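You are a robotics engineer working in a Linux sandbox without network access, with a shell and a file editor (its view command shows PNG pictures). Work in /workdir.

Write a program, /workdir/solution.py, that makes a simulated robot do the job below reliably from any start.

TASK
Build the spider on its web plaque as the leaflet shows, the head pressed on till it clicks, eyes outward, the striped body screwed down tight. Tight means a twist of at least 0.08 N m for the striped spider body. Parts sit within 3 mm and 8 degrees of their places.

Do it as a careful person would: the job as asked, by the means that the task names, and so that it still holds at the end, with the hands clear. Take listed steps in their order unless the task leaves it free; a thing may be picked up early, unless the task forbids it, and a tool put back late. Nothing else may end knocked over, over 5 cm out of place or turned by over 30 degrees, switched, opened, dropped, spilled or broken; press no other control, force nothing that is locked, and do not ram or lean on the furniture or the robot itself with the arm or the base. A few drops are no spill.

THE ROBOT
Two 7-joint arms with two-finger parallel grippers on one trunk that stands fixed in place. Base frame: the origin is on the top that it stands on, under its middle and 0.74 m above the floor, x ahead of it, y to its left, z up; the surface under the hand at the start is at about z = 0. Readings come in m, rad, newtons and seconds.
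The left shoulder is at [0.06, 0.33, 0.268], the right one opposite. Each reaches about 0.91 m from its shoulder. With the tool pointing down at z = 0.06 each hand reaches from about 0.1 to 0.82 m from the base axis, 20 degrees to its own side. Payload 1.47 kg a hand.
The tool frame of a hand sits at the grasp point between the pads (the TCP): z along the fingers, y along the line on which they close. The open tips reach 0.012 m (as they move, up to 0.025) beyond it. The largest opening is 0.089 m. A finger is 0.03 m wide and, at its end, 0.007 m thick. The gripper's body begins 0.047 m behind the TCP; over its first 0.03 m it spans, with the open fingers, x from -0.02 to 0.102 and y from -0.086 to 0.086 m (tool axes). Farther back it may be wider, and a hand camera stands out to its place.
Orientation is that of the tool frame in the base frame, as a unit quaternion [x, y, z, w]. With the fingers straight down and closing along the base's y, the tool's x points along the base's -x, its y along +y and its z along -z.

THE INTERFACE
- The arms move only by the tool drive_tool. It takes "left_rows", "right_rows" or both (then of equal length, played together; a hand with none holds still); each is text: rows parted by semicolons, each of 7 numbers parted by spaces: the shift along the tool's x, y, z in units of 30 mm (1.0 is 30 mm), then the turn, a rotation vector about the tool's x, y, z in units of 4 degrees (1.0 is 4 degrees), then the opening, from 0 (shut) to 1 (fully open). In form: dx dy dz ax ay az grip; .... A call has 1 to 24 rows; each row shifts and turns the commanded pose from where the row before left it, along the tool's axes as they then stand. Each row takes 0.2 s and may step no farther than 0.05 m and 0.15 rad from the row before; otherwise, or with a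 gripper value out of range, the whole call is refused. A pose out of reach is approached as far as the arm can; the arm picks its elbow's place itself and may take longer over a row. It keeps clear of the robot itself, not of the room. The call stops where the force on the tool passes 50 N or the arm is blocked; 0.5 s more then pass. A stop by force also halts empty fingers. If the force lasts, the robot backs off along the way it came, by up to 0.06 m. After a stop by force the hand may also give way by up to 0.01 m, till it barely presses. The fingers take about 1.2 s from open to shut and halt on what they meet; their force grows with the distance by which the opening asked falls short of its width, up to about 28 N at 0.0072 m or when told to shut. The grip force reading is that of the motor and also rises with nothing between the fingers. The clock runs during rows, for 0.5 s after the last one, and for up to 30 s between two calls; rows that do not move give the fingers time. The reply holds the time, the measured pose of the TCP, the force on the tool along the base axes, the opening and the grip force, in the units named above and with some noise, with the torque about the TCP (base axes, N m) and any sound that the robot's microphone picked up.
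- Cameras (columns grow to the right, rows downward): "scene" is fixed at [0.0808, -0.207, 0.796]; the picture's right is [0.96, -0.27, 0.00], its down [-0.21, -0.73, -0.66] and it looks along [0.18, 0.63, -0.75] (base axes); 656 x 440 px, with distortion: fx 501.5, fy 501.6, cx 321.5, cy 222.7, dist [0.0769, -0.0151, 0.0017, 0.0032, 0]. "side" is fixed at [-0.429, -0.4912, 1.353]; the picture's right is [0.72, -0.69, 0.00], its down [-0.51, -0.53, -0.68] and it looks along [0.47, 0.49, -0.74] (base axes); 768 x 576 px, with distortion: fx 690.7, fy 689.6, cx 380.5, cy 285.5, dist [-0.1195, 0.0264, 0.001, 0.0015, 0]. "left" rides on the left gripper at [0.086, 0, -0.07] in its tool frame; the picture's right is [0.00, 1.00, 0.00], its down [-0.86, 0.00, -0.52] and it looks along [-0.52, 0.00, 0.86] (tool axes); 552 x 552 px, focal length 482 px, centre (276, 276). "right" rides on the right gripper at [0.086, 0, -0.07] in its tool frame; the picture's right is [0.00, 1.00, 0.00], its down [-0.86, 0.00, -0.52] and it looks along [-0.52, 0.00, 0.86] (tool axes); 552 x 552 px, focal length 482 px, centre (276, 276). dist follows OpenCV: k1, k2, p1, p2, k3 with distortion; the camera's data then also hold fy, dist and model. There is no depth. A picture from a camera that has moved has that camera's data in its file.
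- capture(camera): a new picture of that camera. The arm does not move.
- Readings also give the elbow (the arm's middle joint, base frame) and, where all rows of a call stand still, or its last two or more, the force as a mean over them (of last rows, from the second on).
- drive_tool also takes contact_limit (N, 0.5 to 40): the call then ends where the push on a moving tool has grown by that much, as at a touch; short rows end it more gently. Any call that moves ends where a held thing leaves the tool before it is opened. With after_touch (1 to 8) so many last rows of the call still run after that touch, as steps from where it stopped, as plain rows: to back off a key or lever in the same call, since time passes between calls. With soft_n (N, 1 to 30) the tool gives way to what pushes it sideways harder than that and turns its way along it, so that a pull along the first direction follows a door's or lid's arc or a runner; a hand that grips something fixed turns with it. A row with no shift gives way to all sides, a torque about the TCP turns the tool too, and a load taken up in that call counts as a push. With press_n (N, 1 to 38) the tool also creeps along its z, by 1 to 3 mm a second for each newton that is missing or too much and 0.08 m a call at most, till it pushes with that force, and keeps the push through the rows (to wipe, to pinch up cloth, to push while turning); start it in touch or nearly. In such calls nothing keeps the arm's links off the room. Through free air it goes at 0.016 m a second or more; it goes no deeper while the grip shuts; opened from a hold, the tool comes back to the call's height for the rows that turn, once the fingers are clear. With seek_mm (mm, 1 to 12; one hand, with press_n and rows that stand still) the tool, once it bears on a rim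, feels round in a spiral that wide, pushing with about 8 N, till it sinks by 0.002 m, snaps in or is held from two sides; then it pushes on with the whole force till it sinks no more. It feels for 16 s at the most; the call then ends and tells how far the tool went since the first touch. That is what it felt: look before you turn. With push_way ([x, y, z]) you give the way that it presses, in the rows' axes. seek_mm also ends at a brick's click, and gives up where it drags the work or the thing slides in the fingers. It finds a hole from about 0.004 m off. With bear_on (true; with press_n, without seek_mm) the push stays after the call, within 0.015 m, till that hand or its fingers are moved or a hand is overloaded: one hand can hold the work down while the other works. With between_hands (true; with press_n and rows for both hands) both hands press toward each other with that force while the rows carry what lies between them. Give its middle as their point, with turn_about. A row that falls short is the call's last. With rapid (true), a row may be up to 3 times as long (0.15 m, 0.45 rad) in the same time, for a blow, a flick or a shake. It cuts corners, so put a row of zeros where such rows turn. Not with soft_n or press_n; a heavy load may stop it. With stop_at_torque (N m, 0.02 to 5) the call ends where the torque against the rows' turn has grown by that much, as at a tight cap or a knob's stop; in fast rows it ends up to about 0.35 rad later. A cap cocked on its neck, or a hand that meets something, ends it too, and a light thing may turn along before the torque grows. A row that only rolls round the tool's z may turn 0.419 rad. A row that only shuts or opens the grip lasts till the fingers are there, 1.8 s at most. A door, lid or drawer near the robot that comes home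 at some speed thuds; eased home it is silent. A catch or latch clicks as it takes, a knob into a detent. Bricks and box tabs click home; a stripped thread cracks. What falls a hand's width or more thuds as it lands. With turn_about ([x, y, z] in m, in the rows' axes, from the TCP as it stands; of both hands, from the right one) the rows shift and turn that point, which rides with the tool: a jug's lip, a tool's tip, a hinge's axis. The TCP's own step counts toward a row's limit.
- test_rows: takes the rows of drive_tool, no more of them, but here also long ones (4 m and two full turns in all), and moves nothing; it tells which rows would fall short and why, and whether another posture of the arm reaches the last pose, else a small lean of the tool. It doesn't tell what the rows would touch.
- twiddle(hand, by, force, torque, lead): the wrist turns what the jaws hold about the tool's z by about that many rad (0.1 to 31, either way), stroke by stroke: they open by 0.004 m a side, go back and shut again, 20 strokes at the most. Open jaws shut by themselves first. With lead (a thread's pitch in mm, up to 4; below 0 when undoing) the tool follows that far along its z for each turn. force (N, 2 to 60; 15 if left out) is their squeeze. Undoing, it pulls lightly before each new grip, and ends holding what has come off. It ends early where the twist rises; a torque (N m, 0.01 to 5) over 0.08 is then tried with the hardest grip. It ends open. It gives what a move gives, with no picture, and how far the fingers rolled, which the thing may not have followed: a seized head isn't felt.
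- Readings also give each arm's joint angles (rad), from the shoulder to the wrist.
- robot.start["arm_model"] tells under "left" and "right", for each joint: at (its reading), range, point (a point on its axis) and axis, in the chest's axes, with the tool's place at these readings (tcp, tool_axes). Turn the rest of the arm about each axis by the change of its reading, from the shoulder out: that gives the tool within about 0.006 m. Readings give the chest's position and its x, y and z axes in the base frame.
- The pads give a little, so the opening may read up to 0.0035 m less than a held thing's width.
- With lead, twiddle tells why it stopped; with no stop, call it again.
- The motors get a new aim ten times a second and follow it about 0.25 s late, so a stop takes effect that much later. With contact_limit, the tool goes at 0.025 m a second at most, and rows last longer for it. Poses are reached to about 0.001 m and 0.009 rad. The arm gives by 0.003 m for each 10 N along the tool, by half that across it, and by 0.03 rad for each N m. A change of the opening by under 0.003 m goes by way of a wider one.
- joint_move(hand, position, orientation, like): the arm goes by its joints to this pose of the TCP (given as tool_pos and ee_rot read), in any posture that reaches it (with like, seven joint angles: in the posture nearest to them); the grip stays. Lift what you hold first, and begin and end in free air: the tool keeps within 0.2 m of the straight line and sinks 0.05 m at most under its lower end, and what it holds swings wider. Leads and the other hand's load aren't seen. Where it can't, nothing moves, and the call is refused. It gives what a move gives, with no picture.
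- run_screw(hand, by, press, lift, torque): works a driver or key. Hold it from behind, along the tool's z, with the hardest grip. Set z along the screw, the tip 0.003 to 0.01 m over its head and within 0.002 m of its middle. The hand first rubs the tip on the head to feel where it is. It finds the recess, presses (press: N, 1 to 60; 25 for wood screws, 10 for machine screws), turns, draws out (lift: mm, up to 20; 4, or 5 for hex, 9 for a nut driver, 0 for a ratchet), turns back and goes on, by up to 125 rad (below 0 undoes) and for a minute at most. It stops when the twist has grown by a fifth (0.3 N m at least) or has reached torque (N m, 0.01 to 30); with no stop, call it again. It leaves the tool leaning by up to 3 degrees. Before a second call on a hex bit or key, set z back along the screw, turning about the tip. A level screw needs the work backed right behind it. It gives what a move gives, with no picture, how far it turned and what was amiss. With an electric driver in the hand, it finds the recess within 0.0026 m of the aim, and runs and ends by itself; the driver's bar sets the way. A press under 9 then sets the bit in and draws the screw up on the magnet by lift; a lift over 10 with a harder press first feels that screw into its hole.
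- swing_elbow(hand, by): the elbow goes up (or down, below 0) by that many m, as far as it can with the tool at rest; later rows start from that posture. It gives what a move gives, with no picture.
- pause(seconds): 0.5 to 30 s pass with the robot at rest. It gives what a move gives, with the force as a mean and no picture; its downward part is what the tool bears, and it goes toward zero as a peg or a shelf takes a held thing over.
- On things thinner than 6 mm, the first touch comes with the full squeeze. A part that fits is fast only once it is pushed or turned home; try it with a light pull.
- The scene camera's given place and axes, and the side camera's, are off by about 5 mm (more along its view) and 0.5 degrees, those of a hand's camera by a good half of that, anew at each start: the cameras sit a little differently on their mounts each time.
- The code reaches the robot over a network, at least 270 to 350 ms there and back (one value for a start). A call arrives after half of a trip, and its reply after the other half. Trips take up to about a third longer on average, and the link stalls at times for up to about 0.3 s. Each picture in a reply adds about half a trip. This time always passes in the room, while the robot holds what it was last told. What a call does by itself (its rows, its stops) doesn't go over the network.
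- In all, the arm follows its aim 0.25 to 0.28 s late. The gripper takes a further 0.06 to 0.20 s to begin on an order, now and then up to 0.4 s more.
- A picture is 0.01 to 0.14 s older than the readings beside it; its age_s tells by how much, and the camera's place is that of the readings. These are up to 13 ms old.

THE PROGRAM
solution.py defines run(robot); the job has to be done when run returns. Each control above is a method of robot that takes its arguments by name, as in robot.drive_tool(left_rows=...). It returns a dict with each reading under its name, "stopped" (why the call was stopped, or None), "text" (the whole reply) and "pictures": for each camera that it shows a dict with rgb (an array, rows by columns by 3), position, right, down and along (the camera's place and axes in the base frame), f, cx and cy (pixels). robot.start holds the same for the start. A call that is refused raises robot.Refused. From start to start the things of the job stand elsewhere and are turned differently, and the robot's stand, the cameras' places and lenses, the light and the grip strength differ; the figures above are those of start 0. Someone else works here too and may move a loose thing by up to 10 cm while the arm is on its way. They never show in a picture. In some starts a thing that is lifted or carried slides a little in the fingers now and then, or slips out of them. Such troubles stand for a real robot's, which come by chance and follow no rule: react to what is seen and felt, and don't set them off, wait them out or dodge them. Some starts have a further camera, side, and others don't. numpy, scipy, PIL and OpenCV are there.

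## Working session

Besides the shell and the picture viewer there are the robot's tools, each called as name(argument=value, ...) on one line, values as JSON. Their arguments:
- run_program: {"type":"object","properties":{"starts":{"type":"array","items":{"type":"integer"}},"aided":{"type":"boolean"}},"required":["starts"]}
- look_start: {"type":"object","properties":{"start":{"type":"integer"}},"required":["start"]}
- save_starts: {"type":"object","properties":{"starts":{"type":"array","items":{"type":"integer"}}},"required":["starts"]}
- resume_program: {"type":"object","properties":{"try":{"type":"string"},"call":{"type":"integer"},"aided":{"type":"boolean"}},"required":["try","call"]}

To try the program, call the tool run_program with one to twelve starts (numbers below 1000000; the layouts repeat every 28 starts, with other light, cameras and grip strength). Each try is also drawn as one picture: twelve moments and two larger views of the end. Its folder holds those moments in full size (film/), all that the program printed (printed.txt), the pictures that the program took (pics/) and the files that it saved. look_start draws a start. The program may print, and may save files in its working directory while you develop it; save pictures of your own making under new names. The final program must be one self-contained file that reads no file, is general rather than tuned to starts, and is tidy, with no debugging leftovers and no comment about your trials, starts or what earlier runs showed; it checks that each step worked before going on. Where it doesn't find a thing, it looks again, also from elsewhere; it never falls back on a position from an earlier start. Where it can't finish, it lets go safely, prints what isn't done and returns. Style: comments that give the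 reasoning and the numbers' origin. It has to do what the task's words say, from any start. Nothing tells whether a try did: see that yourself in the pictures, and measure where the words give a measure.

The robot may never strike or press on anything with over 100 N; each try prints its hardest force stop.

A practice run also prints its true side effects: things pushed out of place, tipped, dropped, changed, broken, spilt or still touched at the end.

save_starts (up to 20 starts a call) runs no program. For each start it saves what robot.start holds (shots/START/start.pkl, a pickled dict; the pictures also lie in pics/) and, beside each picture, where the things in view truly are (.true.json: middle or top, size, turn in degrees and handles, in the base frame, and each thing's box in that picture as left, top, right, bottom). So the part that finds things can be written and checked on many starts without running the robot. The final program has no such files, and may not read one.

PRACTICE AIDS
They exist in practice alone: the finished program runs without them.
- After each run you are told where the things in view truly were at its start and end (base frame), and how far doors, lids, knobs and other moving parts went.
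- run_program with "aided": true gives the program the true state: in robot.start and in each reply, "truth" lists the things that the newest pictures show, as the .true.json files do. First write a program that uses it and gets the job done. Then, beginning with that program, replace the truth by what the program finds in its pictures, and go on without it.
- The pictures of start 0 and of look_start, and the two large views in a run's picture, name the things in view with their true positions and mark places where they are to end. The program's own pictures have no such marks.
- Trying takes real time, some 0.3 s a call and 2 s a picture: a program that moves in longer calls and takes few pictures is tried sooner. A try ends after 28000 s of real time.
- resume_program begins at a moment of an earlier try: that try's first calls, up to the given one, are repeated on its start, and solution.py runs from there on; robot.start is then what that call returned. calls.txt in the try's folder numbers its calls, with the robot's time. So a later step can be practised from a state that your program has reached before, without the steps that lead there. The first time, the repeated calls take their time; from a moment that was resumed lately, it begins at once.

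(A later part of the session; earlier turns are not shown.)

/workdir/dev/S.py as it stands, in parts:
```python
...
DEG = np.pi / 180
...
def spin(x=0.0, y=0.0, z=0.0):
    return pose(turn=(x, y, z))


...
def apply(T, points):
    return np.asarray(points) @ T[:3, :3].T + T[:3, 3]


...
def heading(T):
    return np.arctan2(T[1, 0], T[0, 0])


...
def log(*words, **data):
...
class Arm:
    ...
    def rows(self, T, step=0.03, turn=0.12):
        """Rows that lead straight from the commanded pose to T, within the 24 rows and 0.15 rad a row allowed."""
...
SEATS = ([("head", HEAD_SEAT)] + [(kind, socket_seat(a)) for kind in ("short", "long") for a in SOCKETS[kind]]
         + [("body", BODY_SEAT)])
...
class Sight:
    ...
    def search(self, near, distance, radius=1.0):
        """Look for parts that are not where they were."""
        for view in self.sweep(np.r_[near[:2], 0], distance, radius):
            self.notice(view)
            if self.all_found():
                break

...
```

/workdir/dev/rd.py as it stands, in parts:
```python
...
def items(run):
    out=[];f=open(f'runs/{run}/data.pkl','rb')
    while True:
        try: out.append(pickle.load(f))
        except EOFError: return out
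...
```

```bash
cd /workdir; for r in runs/040_*; do echo "== $r" $(grep -E "SETBACK|SLIPPED|refused|no route|other posture|blocked|leant|pressed home" $r/log.txt | sed 's/  */ /g; s/\[.*//' | cut -c1-50 | head -12 | tr '\n' ';'); done; python3 - <<'E'
import glob,re,numpy as np
R=[]
for f in sorted(glob.glob('runs/040_*/log.txt')):
    for l in open(f):
        if ' stride ' in l:
            m=re.search(r'realway (\S+) (\S+) (\S+) (\S+) (\S+) dq (\S+) (.*)',l)
            v=list(map(float,m.groups()[:6]));R.append((f.split('/')[1],'held' in l,v,m.group(7)))
V=np.array([r[2] for r in R]);print(len(R),'dq pct',np.percentile(V[:,5],[50,80,90,95,99,100]),'room',np.sort(V[:,4])[:10])
for r in R:
    if r[2][5]>.3: print(r)
E
grep -B6 -A3 "fingers missed" runs/040_start341/log.txt | cut -c1-260
```

```text
== runs/040_start312
== runs/040_start314
== runs/040_start315 839 SETBACK it is not where it was;
== runs/040_start316
== runs/040_start317
== runs/040_start318 784 SETBACK it is not where it was;
== runs/040_start320
== runs/040_start325
== runs/040_start341 136 SETBACK the fingers missed it; 735 SETBACK it cannot be brought to its place whe; 990 other posture ; 1268 pressed home 1 ;
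== runs/040_start351
== runs/040_start418 147 other posture ; 816 other posture ;
== runs/040_start474 701 other posture ;
769 dq pct [0.02   0.04   0.07   0.1    0.1732 0.34  ] room [18. 22. 23. 25. 25. 26. 26. 26. 26. 26.]
('040_start341', False, [183.0, 152.0, 152.0, 153.0, 153.0, 0.34], '[ 1.04  0.18 -0.18  2.04  0.44  0.7  -0.24] [ 1.37 -0.03 -0.45  2.21  0.98  0.27 -0.29] [ 1.03 -0.02 -0.11  2.2   1.    0.28 -0.3 ]')
   85 room 0.54 [array([528., 256.,   0.,   0.,   0.,   0.])]
   91    stride  room start/plan/way/end/realway 150 52 52 55 55 dq 0.03 [ 0.86  0.04 -0.14  1.77  0.08  1.14 -0.35] [ 0.41 -0.42 -0.18  2.79  0.03  0.72  2.04] [ 0.38 -0.42 -0.15  2.79  0.04  0.72  2.03]
   99 [7] notice [('short', 0.9, 388, 152, 30), ('body', 0.84, 408, 0, 20), ('head', 0.8, 363, 232, 13)]
  127    stride  room start/plan/way/end/realway 55 87 55 88 55 dq 0.01 [ 0.38 -0.42 -0.15  2.79  0.04  0.72  2.03] [ 0.28 -0.23  0.03  2.77  0.01  0.61  2.07] [ 0.27 -0.23  0.04  2.76  0.02  0.61  2.07]
  129 [8] fetch head [363.3 232.1   0.    0.1   0.1 101.7] slant 0.142 grasp [   2.    0.   30. -180.    0.    0.] q [ 0.269 -0.227  0.04   2.765  0.019  0.609  2.072] change [-0.1 -0.   0.   0.1  0.2  0. ] 0.839
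  133 shut 0.0 [ 0.4  0.8  0.5 -0.   0.2 -0. ] [ 0.1  0.  -0.1]
  136 SETBACK the fingers missed it
  142    stride  room start/plan/way/end/realway 87 83 83 81 81 dq 0.03 [ 0.26 -0.24  0.04  2.76  0.02  0.63  2.06] [ 0.28 -0.25 -0.01  2.61  0.06  0.87  0.44] [ 0.31 -0.25 -0.04  2.61  0.05  0.87  0.44]
  148 [9] notice [('short', 0.9, 388, 152, 30), ('head', 0.8, 363, 232, 13), ('long', 0.79, 274, 328, 37), ('head', 0.76, 429, 187, 13)]
  153    stride  room start/plan/way/end/realway 81 76 76 75 75 dq 0.01 [ 0.31 -0.25 -0.04  2.61  0.05  0.87  0.44] [ 0.41 -0.31 -0.02  2.68 -0.14  0.82 -1.08] [ 0.42 -0.3  -0.03  2.67 -0.14  0.82 -1.08]
```

```bash
cd /workdir; python3 dev/final.py /workdir/solution.py; cp solution.py final_v2.py; wc -l solution.py; grep -n -i -E "\blog\b|pickle|open\(|trial|start [0-9]|layout|earlier run|truth|debug|TODO|print\(" solution.py; diff final_v1.py solution.py
```

```text
undefined: set()
2360 lines
2359 solution.py
734:    r, g, b = np.moveaxis(np.log(rgb + 6.0), -1, 0)
963:        ridge = np.log(green + 8) - np.log(np.maximum(np.roll(green, 7, 1), np.roll(green, -7, 1)) + 8)
1084:        green = np.log(rgb[..., 1] + 8)
1139:    red = cv2.GaussianBlur(np.log(view.rgb[..., 0] + 6), (0, 0), 0.8)
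1166:    r, g, b = np.moveaxis(np.log(view.rgb + 6), -1, 0)
2326:                print(f"The {NAMES[self.kind]} slipped out of the fingers; looking for it.")
2331:                print(f"Trying again, as {why}.")
2354:        print(f"The spider is built.  Its body bore a twist of {builder.tight:.2f} N m.")
2357:        print(f"Not done: {why}.  Not in place: {', '.join(missing) or 'nothing'}.",
352a353
>         self.barred = []                  # balls in joint space, round the middles of moves that the robot refused
421a423,424
>         if any(np.linalg.norm(way[:, :6] - middle, axis=1).min() < radius for middle, radius in self.barred):
>             return False
451c454,456
<             if not self._may_end(new) or self.slack(new, **how)[0] < 0 or not self._clear(branch[-1], new, ends, **how):
---
>             # The robot may not keep to a posture with the hand far from upright, so those are a last resort.
>             if (slant(self.chain.tool(new)) > 1.1 + attempt / 1000 or not self._may_end(new)
>                     or self.slack(new, **how)[0] < 0 or not self._clear(branch[-1], new, ends, **how)):
470c475,477
<         The tool may stray 0.2 m from the line and sink 0.05 m, and what it holds has to turn by about the shortest way.
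---
>         The tool may stray 0.2 m from the line and sink 0.05 m.  What it holds has to tilt evenly from the one end's
>         slant to the other's, to within about 10 degrees.  And the pieces are kept short, so that the arm stays near
>         its planned way even if the robot picks another posture.
473,474c480,481
<         tools = [self.chain.tool(q) for q in way]
<         at = np.array([T[:3, 3] for T in tools])
---
>         tools = np.array([self.chain.tool(q) for q in way])
>         at, up = tools[:, :3, 3], tools[:, 2, :3]
476,477c483,486
<         swing = gap_between(tools[0] @ pose(turn=turn_of(inverse(tools[0]) @ tools[-1]) / 2), tools[6])[1]
<         if stray < 0.13 and at[:, 2].min() > min(at[0, 2], at[-1, 2]) - 0.035 and (swing < 0.3 or len(self.load) == 0):
---
>         sink = min(at[0, 2], at[-1, 2]) - at[:, 2].min()
>         sway = np.linalg.norm(up - unit(np.linspace(up[0], up[-1], 13)), axis=1).max() if len(self.load) else 0
>         short = np.abs(b - a)[:6].max() < 1.3 and tools[0, :3, 2] @ tools[-1, :3, 2] > np.cos(50 * DEG)
>         if short and stray < 0.13 and sink < 0.035 and sway < 8 * DEG:
508,509c517,519
<         """Bring the tool to where this posture has it.  False if there is no clear way, or the robot refuses."""
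<         for _ in range(3):
---
>         """Bring the tool to where this posture has it.  False if there is no clear way that the robot takes."""
>         self.barred = []
>         for _ in range(5):
514a525
>                 start = self.q
516c527,528
<                     return False
---
>                     self.barred.append(((start + q)[:6] / 2, 0.3 * np.linalg.norm((q - start)[:6])))
>                     break
```

run_program(starts=[319,321,322,324,326,327,328,329,330,331,332,333])

```text
start 319: the program ran to its end; ended at 1167 s after 497 calls; force stops 0; side effects: none; picture: runs/041_start319/film.png
truly, at the start (base frame, m): web plaque middle [0.393, 0.32, 0.02], turned -84.0 degrees; long spider leg middle [0.192, 0.561, 0.021], turned 60.0 degrees; long spider leg middle [0.413, 0.471, 0.021], turned 46.0 degrees; long spider leg middle [0.164, 0.434, 0.021], turned 87.0 degrees; long spider leg middle [0.272, 0.596, 0.021], turned 27.0 degrees; short spider leg middle [0.176, 0.34, 0.019], turned -179.0 degrees; short spider leg middle [0.213, 0.27, 0.019], turned -64.0 degrees; short spider leg middle [0.243, 0.351, 0.019], turned 161.0 degrees; short spider leg middle [0.485, 0.138, 0.019], turned 171.0 degrees; spider head middle [0.444, 0.183, 0.014], turned 90.0 degrees; striped spider body middle [0.067, 0.225, 0.021], turned -163.0 degrees; flat skeleton foot middle [0.41, -0.07, 0.006], turned -93.0 degrees; shin bone middle [0.33, -0.07, 0.006], turned -76.0 degrees; short leg holder middle [0.29, 0.136, 0.007], turned -90.0 degrees; upper arm bone middle [0.41, -0.125, 0.006], turned -97.0 degrees; flat skeleton hand middle [0.33, -0.125, 0.006], turned -96.0 degrees
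truly, at the end (base frame, m): web plaque middle [0.398, 0.32, 0.02], turned -84.0 degrees; long spider leg middle [0.441, 0.351, 0.029], turned 36.0 degrees; long spider leg middle [0.363, 0.28, 0.029], turned -132.0 degrees; long spider leg middle [0.447, 0.299, 0.029], turned -24.0 degrees; long spider leg middle [0.355, 0.351, 0.029], turned 145.0 degrees; short spider leg middle [0.412, 0.364, 0.027], turned 72.0 degrees; short spider leg middle [0.422, 0.28, 0.027], turned -59.0 degrees; short spider leg middle [0.394, 0.274, 0.027], turned -95.0 degrees; short spider leg middle [0.384, 0.364, 0.027], turned 108.0 degrees; spider head middle [0.35, 0.315, 0.022], turned -85.0 degrees; striped spider body middle [0.398, 0.32, 0.051], turned -121.0 degrees; spider leaflet middle [0.615, 0.412, 0.133], turned -89.0 degrees; short leg holder middle [0.29, 0.136, 0.007], turned -90.0 degrees; long leg holder middle [0.29, 0.484, 0.007], turned 90.0 degrees; coffin plaque middle [0.34, -0.26, 0.01], turned -90.0 degrees; skeleton leaflet middle [0.609, -0.31, 0.133], turned -90.0 degrees
The short leg slipped out of the fingers; looking for it.
The short leg slipped out of the fingers; looking for it.
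The body slipped out of the fingers; looking for it.
The spider is built.  Its body bore a twist of 0.29 N m.

start 321: the program ran to its end; ended at 791 s after 350 calls; force stops 0; side effects: none; picture: runs/041_start321/film.png
truly, at the start (base frame, m): web plaque middle [0.327, 0.397, 0.02], turned -96.0 degrees; long spider leg middle [0.292, 0.697, 0.021], turned 11.0 degrees; long spider leg middle [0.221, 0.56, 0.023], turned -115.0 degrees; long spider leg middle [0.463, 0.559, 0.021], turned -22.0 degrees; long spider leg middle [0.131, 0.525, 0.021], turned -42.0 degrees; short spider leg middle [0.185, 0.462, 0.019], turned -17.0 degrees; short spider leg middle [0.237, 0.187, 0.023], turned 151.0 degrees; short spider leg middle [0.172, 0.35, 0.019], turned -96.0 degrees; short spider leg middle [0.417, 0.177, 0.019], turned -98.0 degrees; spider head middle [0.471, 0.639, 0.014], turned 93.0 degrees; striped spider body middle [0.452, 0.25, 0.021], turned 175.0 degrees; flat skeleton foot middle [0.41, 0.03, 0.006], turned -93.0 degrees; upper arm bone middle [0.41, -0.025, 0.006], turned -97.0 degrees; shin bone middle [0.33, 0.03, 0.006], turned -76.0 degrees; flat skeleton hand middle [0.33, -0.025, 0.006], turned -96.0 degrees; skeleton leaflet middle [0.609, -0.21, 0.133], turned -90.0 degrees
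truly, at the end (base frame, m): web plaque middle [0.325, 0.4, 0.02], turned -96.0 degrees; long spider leg middle [0.374, 0.422, 0.029], turned 24.0 degrees; long spider leg middle [0.368, 0.369, 0.029], turned -35.0 degrees; long spider leg middle [0.283, 0.369, 0.029], turned -144.0 degrees; long spider leg middle [0.29, 0.44, 0.029], turned 131.0 degrees; short spider leg middle [0.311, 0.356, 0.027], turned -109.0 degrees; short spider leg middle [0.349, 0.44, 0.027], turned 60.0 degrees; short spider leg middle [0.34, 0.356, 0.027], turned -72.0 degrees; short spider leg middle [0.321, 0.447, 0.027], turned 96.0 degrees; spider head middle [0.278, 0.405, 0.022], turned -96.0 degrees; striped spider body middle [0.325, 0.4, 0.051], turned -161.0 degrees; short leg holder middle [0.231, 0.225, 0.007], turned -99.0 degrees; spider leaflet middle [0.618, 0.44, 0.133], turned -89.0 degrees; long leg holder middle [0.29, 0.584, 0.007], turned 90.0 degrees; shin bone middle [0.33, 0.03, 0.006], turned -76.0 degrees; flat skeleton foot middle [0.41, 0.03, 0.006], turned -93.0 degrees
The short leg slipped out of the fingers; looking for it.
The spider is built.  Its body bore a twist of 0.23 N m.

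start 322: the program ran to its end; ended at 692 s after 319 calls; force stops 0; side effects: none; picture: runs/041_start322/film.png
truly, at the start (base frame, m): web plaque middle [0.302, 0.222, 0.02], turned 86.0 degrees; long spider leg middle [0.421, 0.485, 0.021], turned -165.0 degrees; long spider leg middle [0.448, 0.268, 0.021], turned -60.0 degrees; long spider leg middle [0.44, 0.058, 0.021], turned -30.0 degrees; long spider leg middle [0.176, 0.475, 0.021], turned 12.0 degrees; short spider leg middle [0.132, 0.219, 0.019], turned 16.0 degrees; short spider leg middle [0.121, 0.147, 0.019], turned -108.0 degrees; short spider leg middle [0.43, 0.126, 0.019], turned -88.0 degrees; short spider leg middle [0.188, -0.066, 0.019], turned 162.0 degrees; spider head middle [0.444, 0.397, 0.014], turned -173.0 degrees; striped spider body middle [0.49, -0.05, 0.021], turned 5.0 degrees; long leg holder middle [0.29, 0.384, 0.007], turned 90.0 degrees; spider leaflet middle [0.623, 0.258, 0.133], turned -90.0 degrees; short leg holder middle [0.29, 0.036, 0.007], turned -90.0 degrees; flat skeleton foot middle [0.41, -0.17, 0.006], turned -93.0 degrees; shin bone middle [0.33, -0.17, 0.006], turned -76.0 degrees
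truly, at the end (base frame, m): web plaque middle [0.307, 0.22, 0.02], turned 87.0 degrees; long spider leg middle [0.26, 0.196, 0.029], turned -153.0 degrees; long spider leg middle [0.348, 0.253, 0.029], turned 39.0 degrees; long spider leg middle [0.263, 0.249, 0.029], turned 146.0 degrees; long spider leg middle [0.344, 0.182, 0.029], turned -46.0 degrees; short spider leg middle [0.29, 0.264, 0.027], turned 111.0 degrees; short spider leg middle [0.314, 0.175, 0.027], turned -81.0 degrees; short spider leg middle [0.319, 0.265, 0.027], turned 75.0 degrees; short spider leg middle [0.286, 0.179, 0.027], turned -117.0 degrees; spider head middle [0.355, 0.218, 0.022], turned 87.0 degrees; striped spider body middle [0.307, 0.22, 0.051], turned 2.0 degrees; long leg holder middle [0.29, 0.384, 0.007], turned 90.0 degrees; short leg holder middle [0.29, 0.036, 0.007], turned -90.0 degrees; spider leaflet middle [0.623, 0.258, 0.133], turned -90.0 degrees; coffin plaque middle [0.34, -0.36, 0.01], turned -90.0 degrees; flat skeleton hand middle [0.33, -0.225, 0.006], turned -96.0 degrees
Trying again, as it cannot be brought to its place when held so.
The spider is built.  Its body bore a twist of 0.30 N m.

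start 324: the program ran to its end; ended at 726 s after 324 calls; force stops 0; side effects: none; picture: runs/041_start324/film.png
truly, at the start (base frame, m): web plaque middle [0.342, 0.225, 0.02], turned -90.0 degrees; long spider leg middle [0.47, 0.158, 0.021], turned 72.0 degrees; long spider leg middle [0.16, 0.465, 0.021], turned 1.0 degrees; long spider leg middle [0.403, 0.429, 0.021], turned -151.0 degrees; long spider leg middle [0.175, 0.387, 0.023], turned -115.0 degrees; short spider leg middle [0.283, 0.026, 0.021], turned -112.0 degrees; short spider leg middle [0.124, 0.156, 0.019], turned -66.0 degrees; short spider leg middle [0.178, 0.148, 0.019], turned 63.0 degrees; short spider leg middle [0.365, -0.104, 0.019], turned -71.0 degrees; spider head middle [0.385, 0.067, 0.014], turned 156.0 degrees; striped spider body middle [0.461, 0.067, 0.021], turned 90.0 degrees; spider leaflet middle [0.617, 0.226, 0.133], turned -90.0 degrees; short leg holder middle [0.264, 0.006, 0.007], turned -108.0 degrees; long leg holder middle [0.243, 0.381, 0.007], turned 86.0 degrees; flat skeleton foot middle [0.41, -0.17, 0.006], turned -93.0 degrees; shin bone middle [0.33, -0.17, 0.006], turned -76.0 degrees
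truly, at the end (base frame, m): web plaque middle [0.346, 0.225, 0.02], turned -90.0 degrees; long spider leg middle [0.306, 0.19, 0.029], turned -138.0 degrees; long spider leg middle [0.392, 0.252, 0.029], turned 30.0 degrees; long spider leg middle [0.307, 0.261, 0.029], turned 138.0 degrees; long spider leg middle [0.391, 0.199, 0.029], turned -30.0 degrees; short spider leg middle [0.365, 0.183, 0.027], turned -66.0 degrees; short spider leg middle [0.336, 0.27, 0.027], turned 102.0 degrees; short spider leg middle [0.336, 0.181, 0.027], turned -102.0 degrees; short spider leg middle [0.365, 0.268, 0.027], turned 65.0 degrees; spider head middle [0.298, 0.226, 0.022], turned -91.0 degrees; striped spider body middle [0.346, 0.225, 0.051], turned -180.0 degrees; long leg holder middle [0.243, 0.382, 0.007], turned 86.0 degrees; spider leaflet middle [0.617, 0.226, 0.133], turned -90.0 degrees; short leg holder middle [0.264, 0.006, 0.007], turned -108.0 degrees; coffin plaque middle [0.34, -0.36, 0.01], turned -90.0 degrees; flat skeleton hand middle [0.33, -0.225, 0.006], turned -96.0 degrees
The long leg slipped out of the fingers; looking for it.
The spider is built.  Its body bore a twist of 0.20 N m.

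start 326: the program ran to its end; ended at 643 s after 280 calls; force stops 0; side effects: none; picture: runs/041_start326/film.png
truly, at the start (base frame, m): web plaque middle [0.33, 0.21, 0.02], turned -90.0 degrees; long spider leg middle [0.165, 0.084, 0.021], turned 4.0 degrees; long spider leg middle [0.445, 0.362, 0.021], turned -133.0 degrees; long spider leg middle [0.199, 0.275, 0.021], turned 59.0 degrees; long spider leg middle [0.302, 0.436, 0.023], turned 104.0 degrees; short spider leg middle [0.437, 0.038, 0.019], turned 27.0 degrees; short spider leg middle [0.188, 0.145, 0.019], turned -35.0 degrees; short spider leg middle [0.086, 0.201, 0.019], turned 108.0 degrees; short spider leg middle [0.448, 0.144, 0.019], turned 87.0 degrees; spider head middle [0.478, 0.428, 0.014], turned 137.0 degrees; striped spider body middle [0.361, -0.065, 0.021], turned -35.0 degrees; spider leaflet middle [0.597, 0.165, 0.133], turned -89.0 degrees; short leg holder middle [0.29, 0.036, 0.007], turned -90.0 degrees; flat skeleton foot middle [0.41, -0.17, 0.006], turned -93.0 degrees; long leg holder middle [0.275, 0.379, 0.007], turned 86.0 degrees; shin bone middle [0.33, -0.17, 0.006], turned -76.0 degrees
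truly, at the end (base frame, m): web plaque middle [0.333, 0.209, 0.02], turned -90.0 degrees; long spider leg middle [0.294, 0.244, 0.029], turned 138.0 degrees; long spider leg middle [0.295, 0.173, 0.029], turned -138.0 degrees; long spider leg middle [0.38, 0.182, 0.029], turned -30.0 degrees; long spider leg middle [0.38, 0.235, 0.029], turned 30.0 degrees; short spider leg middle [0.324, 0.254, 0.027], turned 103.0 degrees; short spider leg middle [0.324, 0.163, 0.027], turned -102.0 degrees; short spider leg middle [0.352, 0.251, 0.027], turned 66.0 degrees; short spider leg middle [0.353, 0.166, 0.027], turned -65.0 degrees; spider head middle [0.285, 0.208, 0.022], turned -90.0 degrees; striped spider body middle [0.333, 0.209, 0.051], turned 85.0 degrees; short leg holder middle [0.29, 0.036, 0.007], turned -90.0 degrees; long leg holder middle [0.275, 0.379, 0.007], turned 86.0 degrees; spider leaflet middle [0.597, 0.165, 0.133], turned -89.0 degrees; coffin plaque middle [0.34, -0.36, 0.01], turned -90.0 degrees; flat skeleton hand middle [0.33, -0.225, 0.006], turned -96.0 degrees
The spider is built.  Its body bore a twist of 0.37 N m.

start 327: the program ran to its end; ended at 658 s after 294 calls; force stops 0; side effects: none; picture: runs/041_start327/film.png
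truly, at the start (base frame, m): web plaque middle [0.28, 0.46, 0.02], turned -90.0 degrees; long spider leg middle [0.185, 0.596, 0.023], turned 87.0 degrees; long spider leg middle [0.169, 0.739, 0.021], turned 36.0 degrees; long spider leg middle [0.425, 0.693, 0.021], turned 108.0 degrees; long spider leg middle [0.089, 0.592, 0.021], turned 116.0 degrees; short spider leg middle [0.272, 0.232, 0.023], turned 93.0 degrees; short spider leg middle [0.159, 0.259, 0.019], turned 93.0 degrees; short spider leg middle [0.436, 0.365, 0.019], turned -52.0 degrees; short spider leg middle [0.404, 0.474, 0.019], turned 75.0 degrees; spider head middle [0.148, 0.461, 0.014], turned -83.0 degrees; striped spider body middle [0.42, 0.557, 0.021], turned 177.0 degrees; upper arm bone middle [0.36, 0.025, 0.006], turned -97.0 degrees; flat skeleton foot middle [0.36, 0.08, 0.006], turned -93.0 degrees; flat skeleton hand middle [0.28, 0.025, 0.006], turned -96.0 degrees; shin bone middle [0.28, 0.08, 0.006], turned -76.0 degrees; skeleton leaflet middle [0.559, -0.16, 0.133], turned -90.0 degrees
truly, at the end (base frame, m): web plaque middle [0.282, 0.465, 0.02], turned -89.0 degrees; long spider leg middle [0.243, 0.429, 0.029], turned -137.0 degrees; long spider leg middle [0.328, 0.492, 0.029], turned 31.0 degrees; long spider leg middle [0.243, 0.5, 0.029], turned 138.0 degrees; long spider leg middle [0.329, 0.439, 0.029], turned -29.0 degrees; short spider leg middle [0.272, 0.51, 0.027], turned 103.0 degrees; short spider leg middle [0.301, 0.508, 0.027], turned 67.0 degrees; short spider leg middle [0.302, 0.423, 0.027], turned -65.0 degrees; short spider leg middle [0.274, 0.42, 0.027], turned -101.0 degrees; spider head middle [0.234, 0.464, 0.022], turned -90.0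 degrees; striped spider body middle [0.282, 0.465, 0.051], turned 178.0 degrees; short leg holder middle [0.314, 0.271, 0.007], turned -68.0 degrees; long leg holder middle [0.24, 0.634, 0.007], turned 90.0 degrees; spider leaflet middle [0.574, 0.427, 0.133], turned -91.0 degrees; skeleton leaflet middle [0.559, -0.16, 0.133], turned -90.0 degrees; coffin plaque middle [0.29, -0.11, 0.01], turned -90.0 degrees
The spider is built.  Its body bore a twist of 0.36 N m.

start 328: the program ran to its end; ended at 707 s after 316 calls; force stops 0; side effects: none; picture: runs/041_start328/film.png
truly, at the start (base frame, m): web plaque middle [0.33, 0.21, 0.02], turned -90.0 degrees; long spider leg middle [0.241, 0.471, 0.021], turned 7.0 degrees; long spider leg middle [0.438, 0.396, 0.021], turned 159.0 degrees; long spider leg middle [0.139, 0.423, 0.021], turned -174.0 degrees; long spider leg middle [0.18, 0.29, 0.021], turned -150.0 degrees; short spider leg middle [0.474, 0.195, 0.019], turned 94.0 degrees; short spider leg middle [0.143, 0.066, 0.019], turned 178.0 degrees; short spider leg middle [0.334, -0.039, 0.019], turned -21.0 degrees; short spider leg middle [0.419, 0.068, 0.019], turned 151.0 degrees; spider head middle [0.353, 0.482, 0.014], turned 68.0 degrees; striped spider body middle [0.457, -0.018, 0.021], turned 109.0 degrees; spider leaflet middle [0.609, 0.24, 0.133], turned -90.0 degrees; short leg holder middle [0.29, 0.036, 0.007], turned -90.0 degrees; flat skeleton foot middle [0.41, -0.17, 0.006], turned -93.0 degrees; long leg holder middle [0.29, 0.384, 0.007], turned 90.0 degrees; shin bone middle [0.33, -0.17, 0.006], turned -76.0 degrees
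truly, at the end (base frame, m): web plaque middle [0.333, 0.207, 0.02], turned -90.0 degrees; long spider leg middle [0.293, 0.243, 0.029], turned 138.0 degrees; long spider leg middle [0.294, 0.172, 0.029], turned -138.0 degrees; long spider leg middle [0.379, 0.234, 0.029], turned 30.0 degrees; long spider leg middle [0.379, 0.181, 0.029], turned -29.0 degrees; short spider leg middle [0.324, 0.253, 0.027], turned 102.0 degrees; short spider leg middle [0.324, 0.162, 0.027], turned -102.0 degrees; short spider leg middle [0.352, 0.25, 0.027], turned 66.0 degrees; short spider leg middle [0.352, 0.165, 0.027], turned -66.0 degrees; spider head middle [0.285, 0.207, 0.022], turned -90.0 degrees; striped spider body middle [0.333, 0.207, 0.051], turned 109.0 degrees; long leg holder middle [0.29, 0.384, 0.007], turned 90.0 degrees; short leg holder middle [0.29, 0.036, 0.007], turned -90.0 degrees; spider leaflet middle [0.609, 0.24, 0.133], turned -90.0 degrees; coffin plaque middle [0.34, -0.36, 0.01], turned -90.0 degrees; flat skeleton hand middle [0.33, -0.225, 0.006], turned -96.0 degrees
The spider is built.  Its body bore a twist of 0.29 N m.

start 329: the program ran to its end; ended at 650 s after 293 calls; force stops 0; side effects: none; picture: runs/041_start329/film.png
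truly, at the start (base frame, m): web plaque middle [0.33, 0.21, 0.02], turned -90.0 degrees; long spider leg middle [0.37, 0.391, 0.023], turned 77.0 degrees; long spider leg middle [0.47, 0.125, 0.021], turned 53.0 degrees; long spider leg middle [0.42, 0.47, 0.021], turned -26.0 degrees; long spider leg middle [0.193, 0.334, 0.021], turned -103.0 degrees; short spider leg middle [0.176, 0.184, 0.019], turned 96.0 degrees; short spider leg middle [0.11, 0.214, 0.019], turned 90.0 degrees; short spider leg middle [0.394, 0.061, 0.019], turned 150.0 degrees; short spider leg middle [0.149, 0.06, 0.019], turned -179.0 degrees; spider head middle [0.255, 0.459, 0.014], turned -144.0 degrees; striped spider body middle [0.427, -0.064, 0.021], turned 88.0 degrees; spider leaflet middle [0.617, 0.202, 0.133], turned -89.0 degrees; short leg holder middle [0.29, 0.036, 0.007], turned -90.0 degrees; long leg holder middle [0.312, 0.368, 0.007], turned 85.0 degrees; flat skeleton foot middle [0.41, -0.17, 0.006], turned -93.0 degrees; shin bone middle [0.33, -0.17, 0.006], turned -76.0 degrees
truly, at the end (base frame, m): web plaque middle [0.335, 0.209, 0.02], turned -90.0 degrees; long spider leg middle [0.296, 0.174, 0.029], turned -138.0 degrees; long spider leg middle [0.296, 0.244, 0.029], turned 138.0 degrees; long spider leg middle [0.382, 0.236, 0.029], turned 30.0 degrees; long spider leg middle [0.381, 0.183, 0.029], turned -29.0 degrees; short spider leg middle [0.326, 0.164, 0.027], turned -101.0 degrees; short spider leg middle [0.354, 0.252, 0.027], turned 66.0 degrees; short spider leg middle [0.355, 0.167, 0.027], turned -66.0 degrees; short spider leg middle [0.326, 0.254, 0.027], turned 102.0 degrees; spider head middle [0.287, 0.209, 0.022], turned -90.0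 degrees; striped spider body middle [0.335, 0.209, 0.051], turned 179.0 degrees; short leg holder middle [0.29, 0.036, 0.007], turned -90.0 degrees; long leg holder middle [0.312, 0.368, 0.007], turned 85.0 degrees; spider leaflet middle [0.617, 0.202, 0.133], turned -89.0 degrees; coffin plaque middle [0.34, -0.36, 0.01], turned -90.0 degrees; flat skeleton hand middle [0.33, -0.225, 0.006], turned -96.0 degrees
The spider is built.  Its body bore a twist of 0.30 N m.

start 330: the program ran to its end; ended at 679 s after 302 calls; force stops 0; side effects: none; picture: runs/041_start330/film.png
truly, at the start (base frame, m): web plaque middle [0.324, 0.201, 0.02], turned -89.0 degrees; long spider leg middle [0.427, 0.45, 0.021], turned 141.0 degrees; long spider leg middle [0.163, 0.141, 0.021], turned -124.0 degrees; long spider leg middle [0.175, 0.445, 0.021], turned 53.0 degrees; long spider leg middle [0.162, 0.268, 0.021], turned 51.0 degrees; short spider leg middle [0.448, 0.198, 0.019], turned 104.0 degrees; short spider leg middle [0.194, -0.014, 0.019], turned 86.0 degrees; short spider leg middle [0.501, -0.019, 0.019], turned 82.0 degrees; short spider leg middle [0.301, -0.01, 0.021], turned -139.0 degrees; spider head middle [0.41, 0.351, 0.014], turned -59.0 degrees; striped spider body middle [0.418, -0.008, 0.021], turned -143.0 degrees; flat skeleton foot middle [0.41, -0.17, 0.006], turned -93.0 degrees; short leg holder middle [0.292, 0.043, 0.007], turned -90.0 degrees; shin bone middle [0.33, -0.17, 0.006], turned -76.0 degrees; upper arm bone middle [0.41, -0.225, 0.006], turned -97.0 degrees; forearm bone middle [0.245, -0.17, 0.006], turned -77.0 degrees
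truly, at the end (base frame, m): web plaque middle [0.327, 0.198, 0.02], turned -89.0 degrees; long spider leg middle [0.287, 0.234, 0.029], turned 139.0 degrees; long spider leg middle [0.373, 0.172, 0.029], turned -30.0 degrees; long spider leg middle [0.373, 0.225, 0.029], turned 30.0 degrees; long spider leg middle [0.288, 0.162, 0.029], turned -137.0 degrees; short spider leg middle [0.318, 0.153, 0.027], turned -101.0 degrees; short spider leg middle [0.317, 0.243, 0.027], turned 103.0 degrees; short spider leg middle [0.346, 0.241, 0.027], turned 66.0 degrees; short spider leg middle [0.346, 0.156, 0.027], turned -65.0 degrees; spider head middle [0.279, 0.198, 0.022], turned -90.0 degrees; striped spider body middle [0.327, 0.198, 0.051], turned -52.0 degrees; short leg holder middle [0.292, 0.043, 0.007], turned -90.0 degrees; long leg holder middle [0.29, 0.384, 0.007], turned 90.0 degrees; spider leaflet middle [0.616, 0.249, 0.133], turned -90.0 degrees; coffin plaque middle [0.34, -0.36, 0.01], turned -90.0 degrees; flat skeleton hand middle [0.33, -0.225, 0.006], turned -96.0 degrees
Trying again, as it is not where it was.
The spider is built.  Its body bore a twist of 0.39 N m.

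start 331: the program ran to its end; ended at 713 s after 326 calls; force stops 0; side effects: none; picture: runs/041_start331/film.png
truly, at the start (base frame, m): web plaque middle [0.328, 0.475, 0.02], turned 177.0 degrees; long spider leg middle [0.326, 0.703, 0.023], turned 73.0 degrees; long spider leg middle [0.13, 0.637, 0.021], turned -45.0 degrees; long spider leg middle [0.424, 0.698, 0.021], turned 140.0 degrees; long spider leg middle [0.17, 0.456, 0.021], turned -70.0 degrees; short spider leg middle [0.128, 0.541, 0.019], turned 92.0 degrees; short spider leg middle [0.465, 0.498, 0.019], turned 99.0 degrees; short spider leg middle [0.154, 0.25, 0.019], turned -2.0 degrees; short spider leg middle [0.262, 0.214, 0.019], turned 162.0 degrees; spider head middle [0.473, 0.632, 0.014], turned -142.0 degrees; striped spider body middle [0.419, 0.249, 0.021], turned -90.0 degrees; skeleton leaflet middle [0.609, -0.16, 0.133], turned -90.0 degrees; upper arm bone middle [0.41, 0.025, 0.006], turned -97.0 degrees; flat skeleton foot middle [0.41, 0.08, 0.006], turned -93.0 degrees; flat skeleton hand middle [0.33, 0.025, 0.006], turned -96.0 degrees; shin bone middle [0.33, 0.08, 0.006], turned -76.0 degrees
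truly, at the end (base frame, m): web plaque middle [0.329, 0.475, 0.02], turned 177.0 degrees; long spider leg middle [0.301, 0.431, 0.029], turned -123.0 degrees; long spider leg middle [0.367, 0.513, 0.029], turned 46.0 degrees; long spider leg middle [0.354, 0.429, 0.029], turned -63.0 degrees; long spider leg middle [0.296, 0.517, 0.029], turned 129.0 degrees; short spider leg middle [0.286, 0.459, 0.027], turned -159.0 degrees; short spider leg middle [0.284, 0.488, 0.027], turned 165.0 degrees; short spider leg middle [0.37, 0.455, 0.027], turned -26.0 degrees; short spider leg middle [0.375, 0.483, 0.027], turned 9.0 degrees; spider head middle [0.331, 0.523, 0.022], turned 177.0 degrees; striped spider body middle [0.329, 0.475, 0.051], turned -34.0 degrees; long leg holder middle [0.289, 0.632, 0.007], turned 90.0 degrees; short leg holder middle [0.29, 0.286, 0.007], turned -90.0 degrees; spider leaflet middle [0.614, 0.441, 0.133], turned -90.0 degrees; coffin plaque middle [0.34, -0.11, 0.01], turned -90.0 degrees; shin bone middle [0.33, 0.08, 0.006], turned -76.0 degrees
The long leg slipped out of the fingers; looking for it.
The spider is built.  Its body bore a twist of 0.47 N m.

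start 332: the program ran to its end; ended at 728 s after 328 calls; force stops 0; side effects: none; picture: runs/041_start332/film.png
truly, at the start (base frame, m): web plaque middle [0.315, 0.313, 0.02], turned -109.0 degrees; long spider leg middle [0.161, 0.495, 0.021], turned -129.0 degrees; long spider leg middle [0.274, 0.546, 0.023], turned -99.0 degrees; long spider leg middle [0.315, 0.511, 0.023], turned -86.0 degrees; long spider leg middle [0.343, 0.592, 0.021], turned -172.0 degrees; short spider leg middle [0.132, 0.414, 0.019], turned -124.0 degrees; short spider leg middle [0.436, 0.056, 0.019], turned -38.0 degrees; short spider leg middle [0.146, 0.24, 0.019], turned 125.0 degrees; short spider leg middle [0.116, 0.113, 0.019], turned -25.0 degrees; spider head middle [0.413, 0.486, 0.014], turned 64.0 degrees; striped spider body middle [0.303, 0.015, 0.021], turned -35.0 degrees; flat skeleton foot middle [0.41, -0.07, 0.006], turned -93.0 degrees; long leg holder middle [0.29, 0.484, 0.007], turned 90.0 degrees; upper arm bone middle [0.41, -0.125, 0.006], turned -97.0 degrees; shin bone middle [0.33, -0.07, 0.006], turned -76.0 degrees; flat skeleton hand middle [0.33, -0.125, 0.006], turned -96.0 degrees
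truly, at the end (base frame, m): web plaque middle [0.313, 0.319, 0.02], turned -110.0 degrees; long spider leg middle [0.347, 0.279, 0.029], turned -50.0 degrees; long spider leg middle [0.288, 0.366, 0.029], turned 118.0 degrees; long spider leg middle [0.264, 0.299, 0.029], turned -158.0 degrees; long spider leg middle [0.365, 0.329, 0.029], turned 10.0 degrees; short spider leg middle [0.316, 0.273, 0.027], turned -86.0 degrees; short spider leg middle [0.319, 0.365, 0.027], turned 82.0 degrees; short spider leg middle [0.289, 0.28, 0.027], turned -122.0 degrees; short spider leg middle [0.345, 0.353, 0.027], turned 46.0 degrees; spider head middle [0.267, 0.335, 0.022], turned -109.0 degrees; striped spider body middle [0.313, 0.319, 0.051], turned 5.0 degrees; short leg holder middle [0.29, 0.136, 0.007], turned -90.0 degrees; long leg holder middle [0.29, 0.484, 0.007], turned 90.0 degrees; spider leaflet middle [0.606, 0.322, 0.133], turned -88.0 degrees; coffin plaque middle [0.34, -0.26, 0.01], turned -90.0 degrees; skeleton leaflet middle [0.609, -0.31, 0.133], turned -90.0 degrees
Trying again, as it cannot be brought to its place when held so.
The spider is built.  Its body bore a twist of 0.42 N m.

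start 333: the program ran to its end; ended at 623 s after 283 calls; force stops 0; side effects: none; picture: runs/041_start333/film.png
truly, at the start (base frame, m): web plaque middle [0.319, 0.41, 0.02], turned -93.0 degrees; long spider leg middle [0.237, 0.559, 0.021], turned 138.0 degrees; long spider leg middle [0.154, 0.26, 0.021], turned 55.0 degrees; long spider leg middle [0.452, 0.667, 0.021], turned 21.0 degrees; long spider leg middle [0.359, 0.64, 0.023], turned 88.0 degrees; short spider leg middle [0.246, 0.238, 0.021], turned -156.0 degrees; short spider leg middle [0.177, 0.456, 0.019], turned 109.0 degrees; short spider leg middle [0.236, 0.119, 0.019], turned -89.0 degrees; short spider leg middle [0.447, 0.306, 0.019], turned 116.0 degrees; spider head middle [0.063, 0.544, 0.014], turned -72.0 degrees; striped spider body middle [0.438, 0.219, 0.021], turned 144.0 degrees; flat skeleton foot middle [0.41, 0.03, 0.006], turned -93.0 degrees; shin bone middle [0.33, 0.03, 0.006], turned -76.0 degrees; upper arm bone middle [0.41, -0.025, 0.006], turned -97.0 degrees; flat skeleton hand middle [0.33, -0.025, 0.006], turned -96.0 degrees; forearm bone middle [0.245, 0.03, 0.006], turned -77.0 degrees
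truly, at the end (base frame, m): web plaque middle [0.321, 0.413, 0.02], turned -94.0 degrees; long spider leg middle [0.279, 0.38, 0.029], turned -142.0 degrees; long spider leg middle [0.365, 0.384, 0.029], turned -34.0 degrees; long spider leg middle [0.369, 0.437, 0.029], turned 26.0 degrees; long spider leg middle [0.284, 0.451, 0.029], turned 134.0 degrees; short spider leg middle [0.337, 0.37, 0.027], turned -70.0 degrees; short spider leg middle [0.308, 0.369, 0.027], turned -105.0 degrees; short spider leg middle [0.343, 0.455, 0.027], turned 62.0 degrees; short spider leg middle [0.315, 0.459, 0.027], turned 98.0 degrees; spider head middle [0.273, 0.416, 0.022], turned -93.0 degrees; striped spider body middle [0.321, 0.413, 0.051], turned -160.0 degrees; short leg holder middle [0.311, 0.243, 0.007], turned -90.0 degrees; long leg holder middle [0.299, 0.591, 0.007], turned 93.0 degrees; spider leaflet middle [0.609, 0.413, 0.133], turned -90.0 degrees; coffin plaque middle [0.34, -0.16, 0.01], turned -90.0 degrees; shin bone middle [0.33, 0.03, 0.006], turned -76.0 degrees
The spider is built.  Its body bore a twist of 0.36 N m.
```

```bash
cd /workdir; cmp solution.py final_v2.py && cmp solution.py runs/041_start333/solution.py && echo "same file as tried"; cat > dev/t34.py <<'E'
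# end poses of run 041 as reported, against the seats in the plaque's frame
from S import *
D={319:("398 320 -84","441 351 36;363 280 -132;447 299 -24;355 351 145","412 364 72;422 280 -59;394 274 -95;384 364 108","350 315 -85","398 320"),
321:("325 400 -96","374 422 24;368 369 -35;283 369 -144;290 440 131","311 356 -109;349 440 60;340 356 -72;321 447 96","278 405 -96","325 400"),
322:("307 220 87","260 196 -153;348 253 39;263 249 146;344 182 -46","290 264 111;314 175 -81;319 265 75;286 179 -117","355 218 87","307 220"),
324:("346 225 -90","306 190 -138;392 252 30;307 261 138;391 199 -30","365 183 -66;336 270 102;336 181 -102;365 268 65","298 226 -91","346 225"),
326:("333 209 -90","294 244 138;295 173 -138;380 182 -30;380 235 30","324 254 103;324 163 -102;352 251 66;353 166 -65","285 208 -90","333 209"),
327:("282 465 -89","243 429 -137;328 492 31;243 500 138;329 439 -29","272 510 103;301 508 67;302 423 -65;274 420 -101","234 464 -90","282 465"),
328:("333 207 -90","293 243 138;294 172 -138;379 234 30;379 181 -29","324 253 102;324 162 -102;352 250 66;352 165 -66","285 207 -90","333 207"),
329:("335 209 -90","296 174 -138;296 244 138;382 236 30;381 183 -29","326 164 -101;354 252 66;355 167 -66;326 254 102","287 209 -90","335 209"),
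330:("327 198 -89","287 234 139;373 172 -30;373 225 30;288 162 -137","318 153 -101;317 243 103;346 241 66;346 156 -65","279 198 -90","327 198"),
331:("329 475 177","301 431 -123;367 513 46;354 429 -63;296 517 129","286 459 -159;284 488 165;370 455 -26;375 483 9","331 523 177","329 475"),
332:("313 319 -110","347 279 -50;288 366 118;264 299 -158;365 329 10","316 273 -86;319 365 82;289 280 -122;345 353 46","267 335 -109","313 319"),
333:("321 413 -94","279 380 -142;365 384 -34;369 437 26;284 451 134","337 370 -70;308 369 -105;343 455 62;315 459 98","273 416 -93","321 413")}
v=lambda s:np.array(s.split(),float)
want={'long':([60,120+0,228,312],53.2),'short':([],46.2)}
rel={k:[] for k in('long','short','head')}
for s,(p,L,Sh,h,b) in D.items():
    p=v(p)
    for k,rows in(('long',L),('short',Sh),('head',h)):
        o=[]
        for r in map(v,rows.split(';')):
            xy=apply(spin(z=-p[2]*DEG),np.r_[r[:2]-p[:2],0])[:2];o.append([*xy,(r[2]-p[2]+180)%360-180])
        rel[k].append(sorted(o,key=lambda x:x[2]))
print('seat turns',[(k,round(heading(T)/DEG)) for k,T in SEATS])
for k,a in rel.items():
    a=np.array(a);m=np.median(a,0);print(k,m.round(1).tolist(),'worst mm %.1f deg %.0f'%(np.linalg.norm((a-m)[...,:2],axis=-1).max(),np.abs(a-m)[...,2].max()))
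E
python3 dev/t34.py
```

```text
same file as tried
seat turns [('head', 0), ('short', 78), ('short', 114), ('short', -78), ('short', -114), ('long', 42), ('long', 150), ('long', -42), ('long', -150), ('body', 0)]
long [[-35.8, -39.2, -132.0], [35.3, -39.2, -48.0], [26.0, 46.0, 60.0], [-27.0, 46.1, 120.0]] worst mm 1.5 deg 1
short [[-45.2, -9.2, -168.0], [45.0, -9.3, -12.0], [42.2, 19.1, 24.0], [-42.7, 19.0, 156.0]] worst mm 1.5 deg 1
head [[0.1, -48.0, 0.0]] worst mm 1.1 deg 1
```

View /workdir/runs/041_start319/film.png

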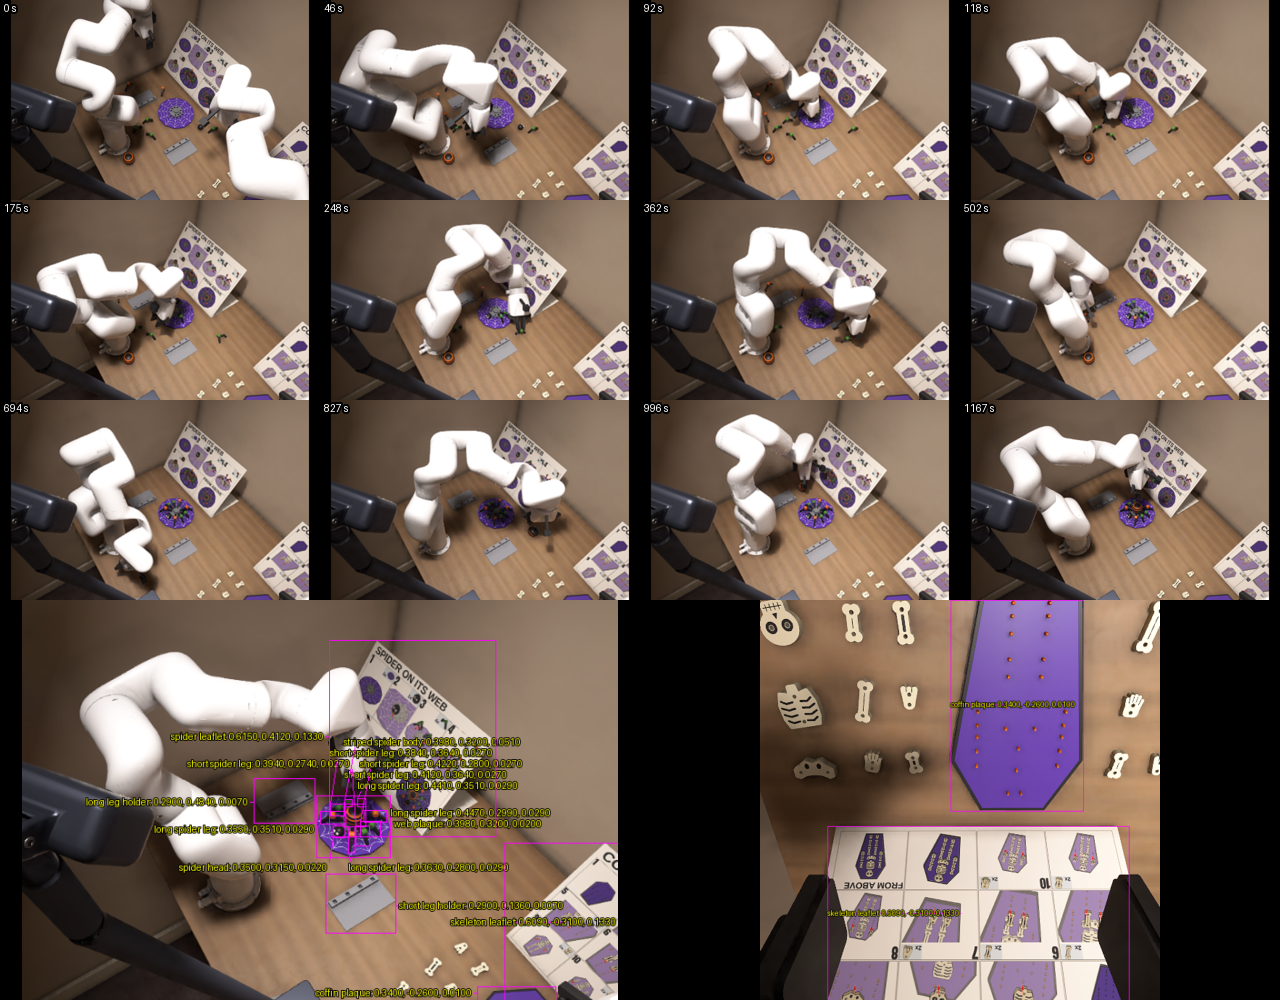

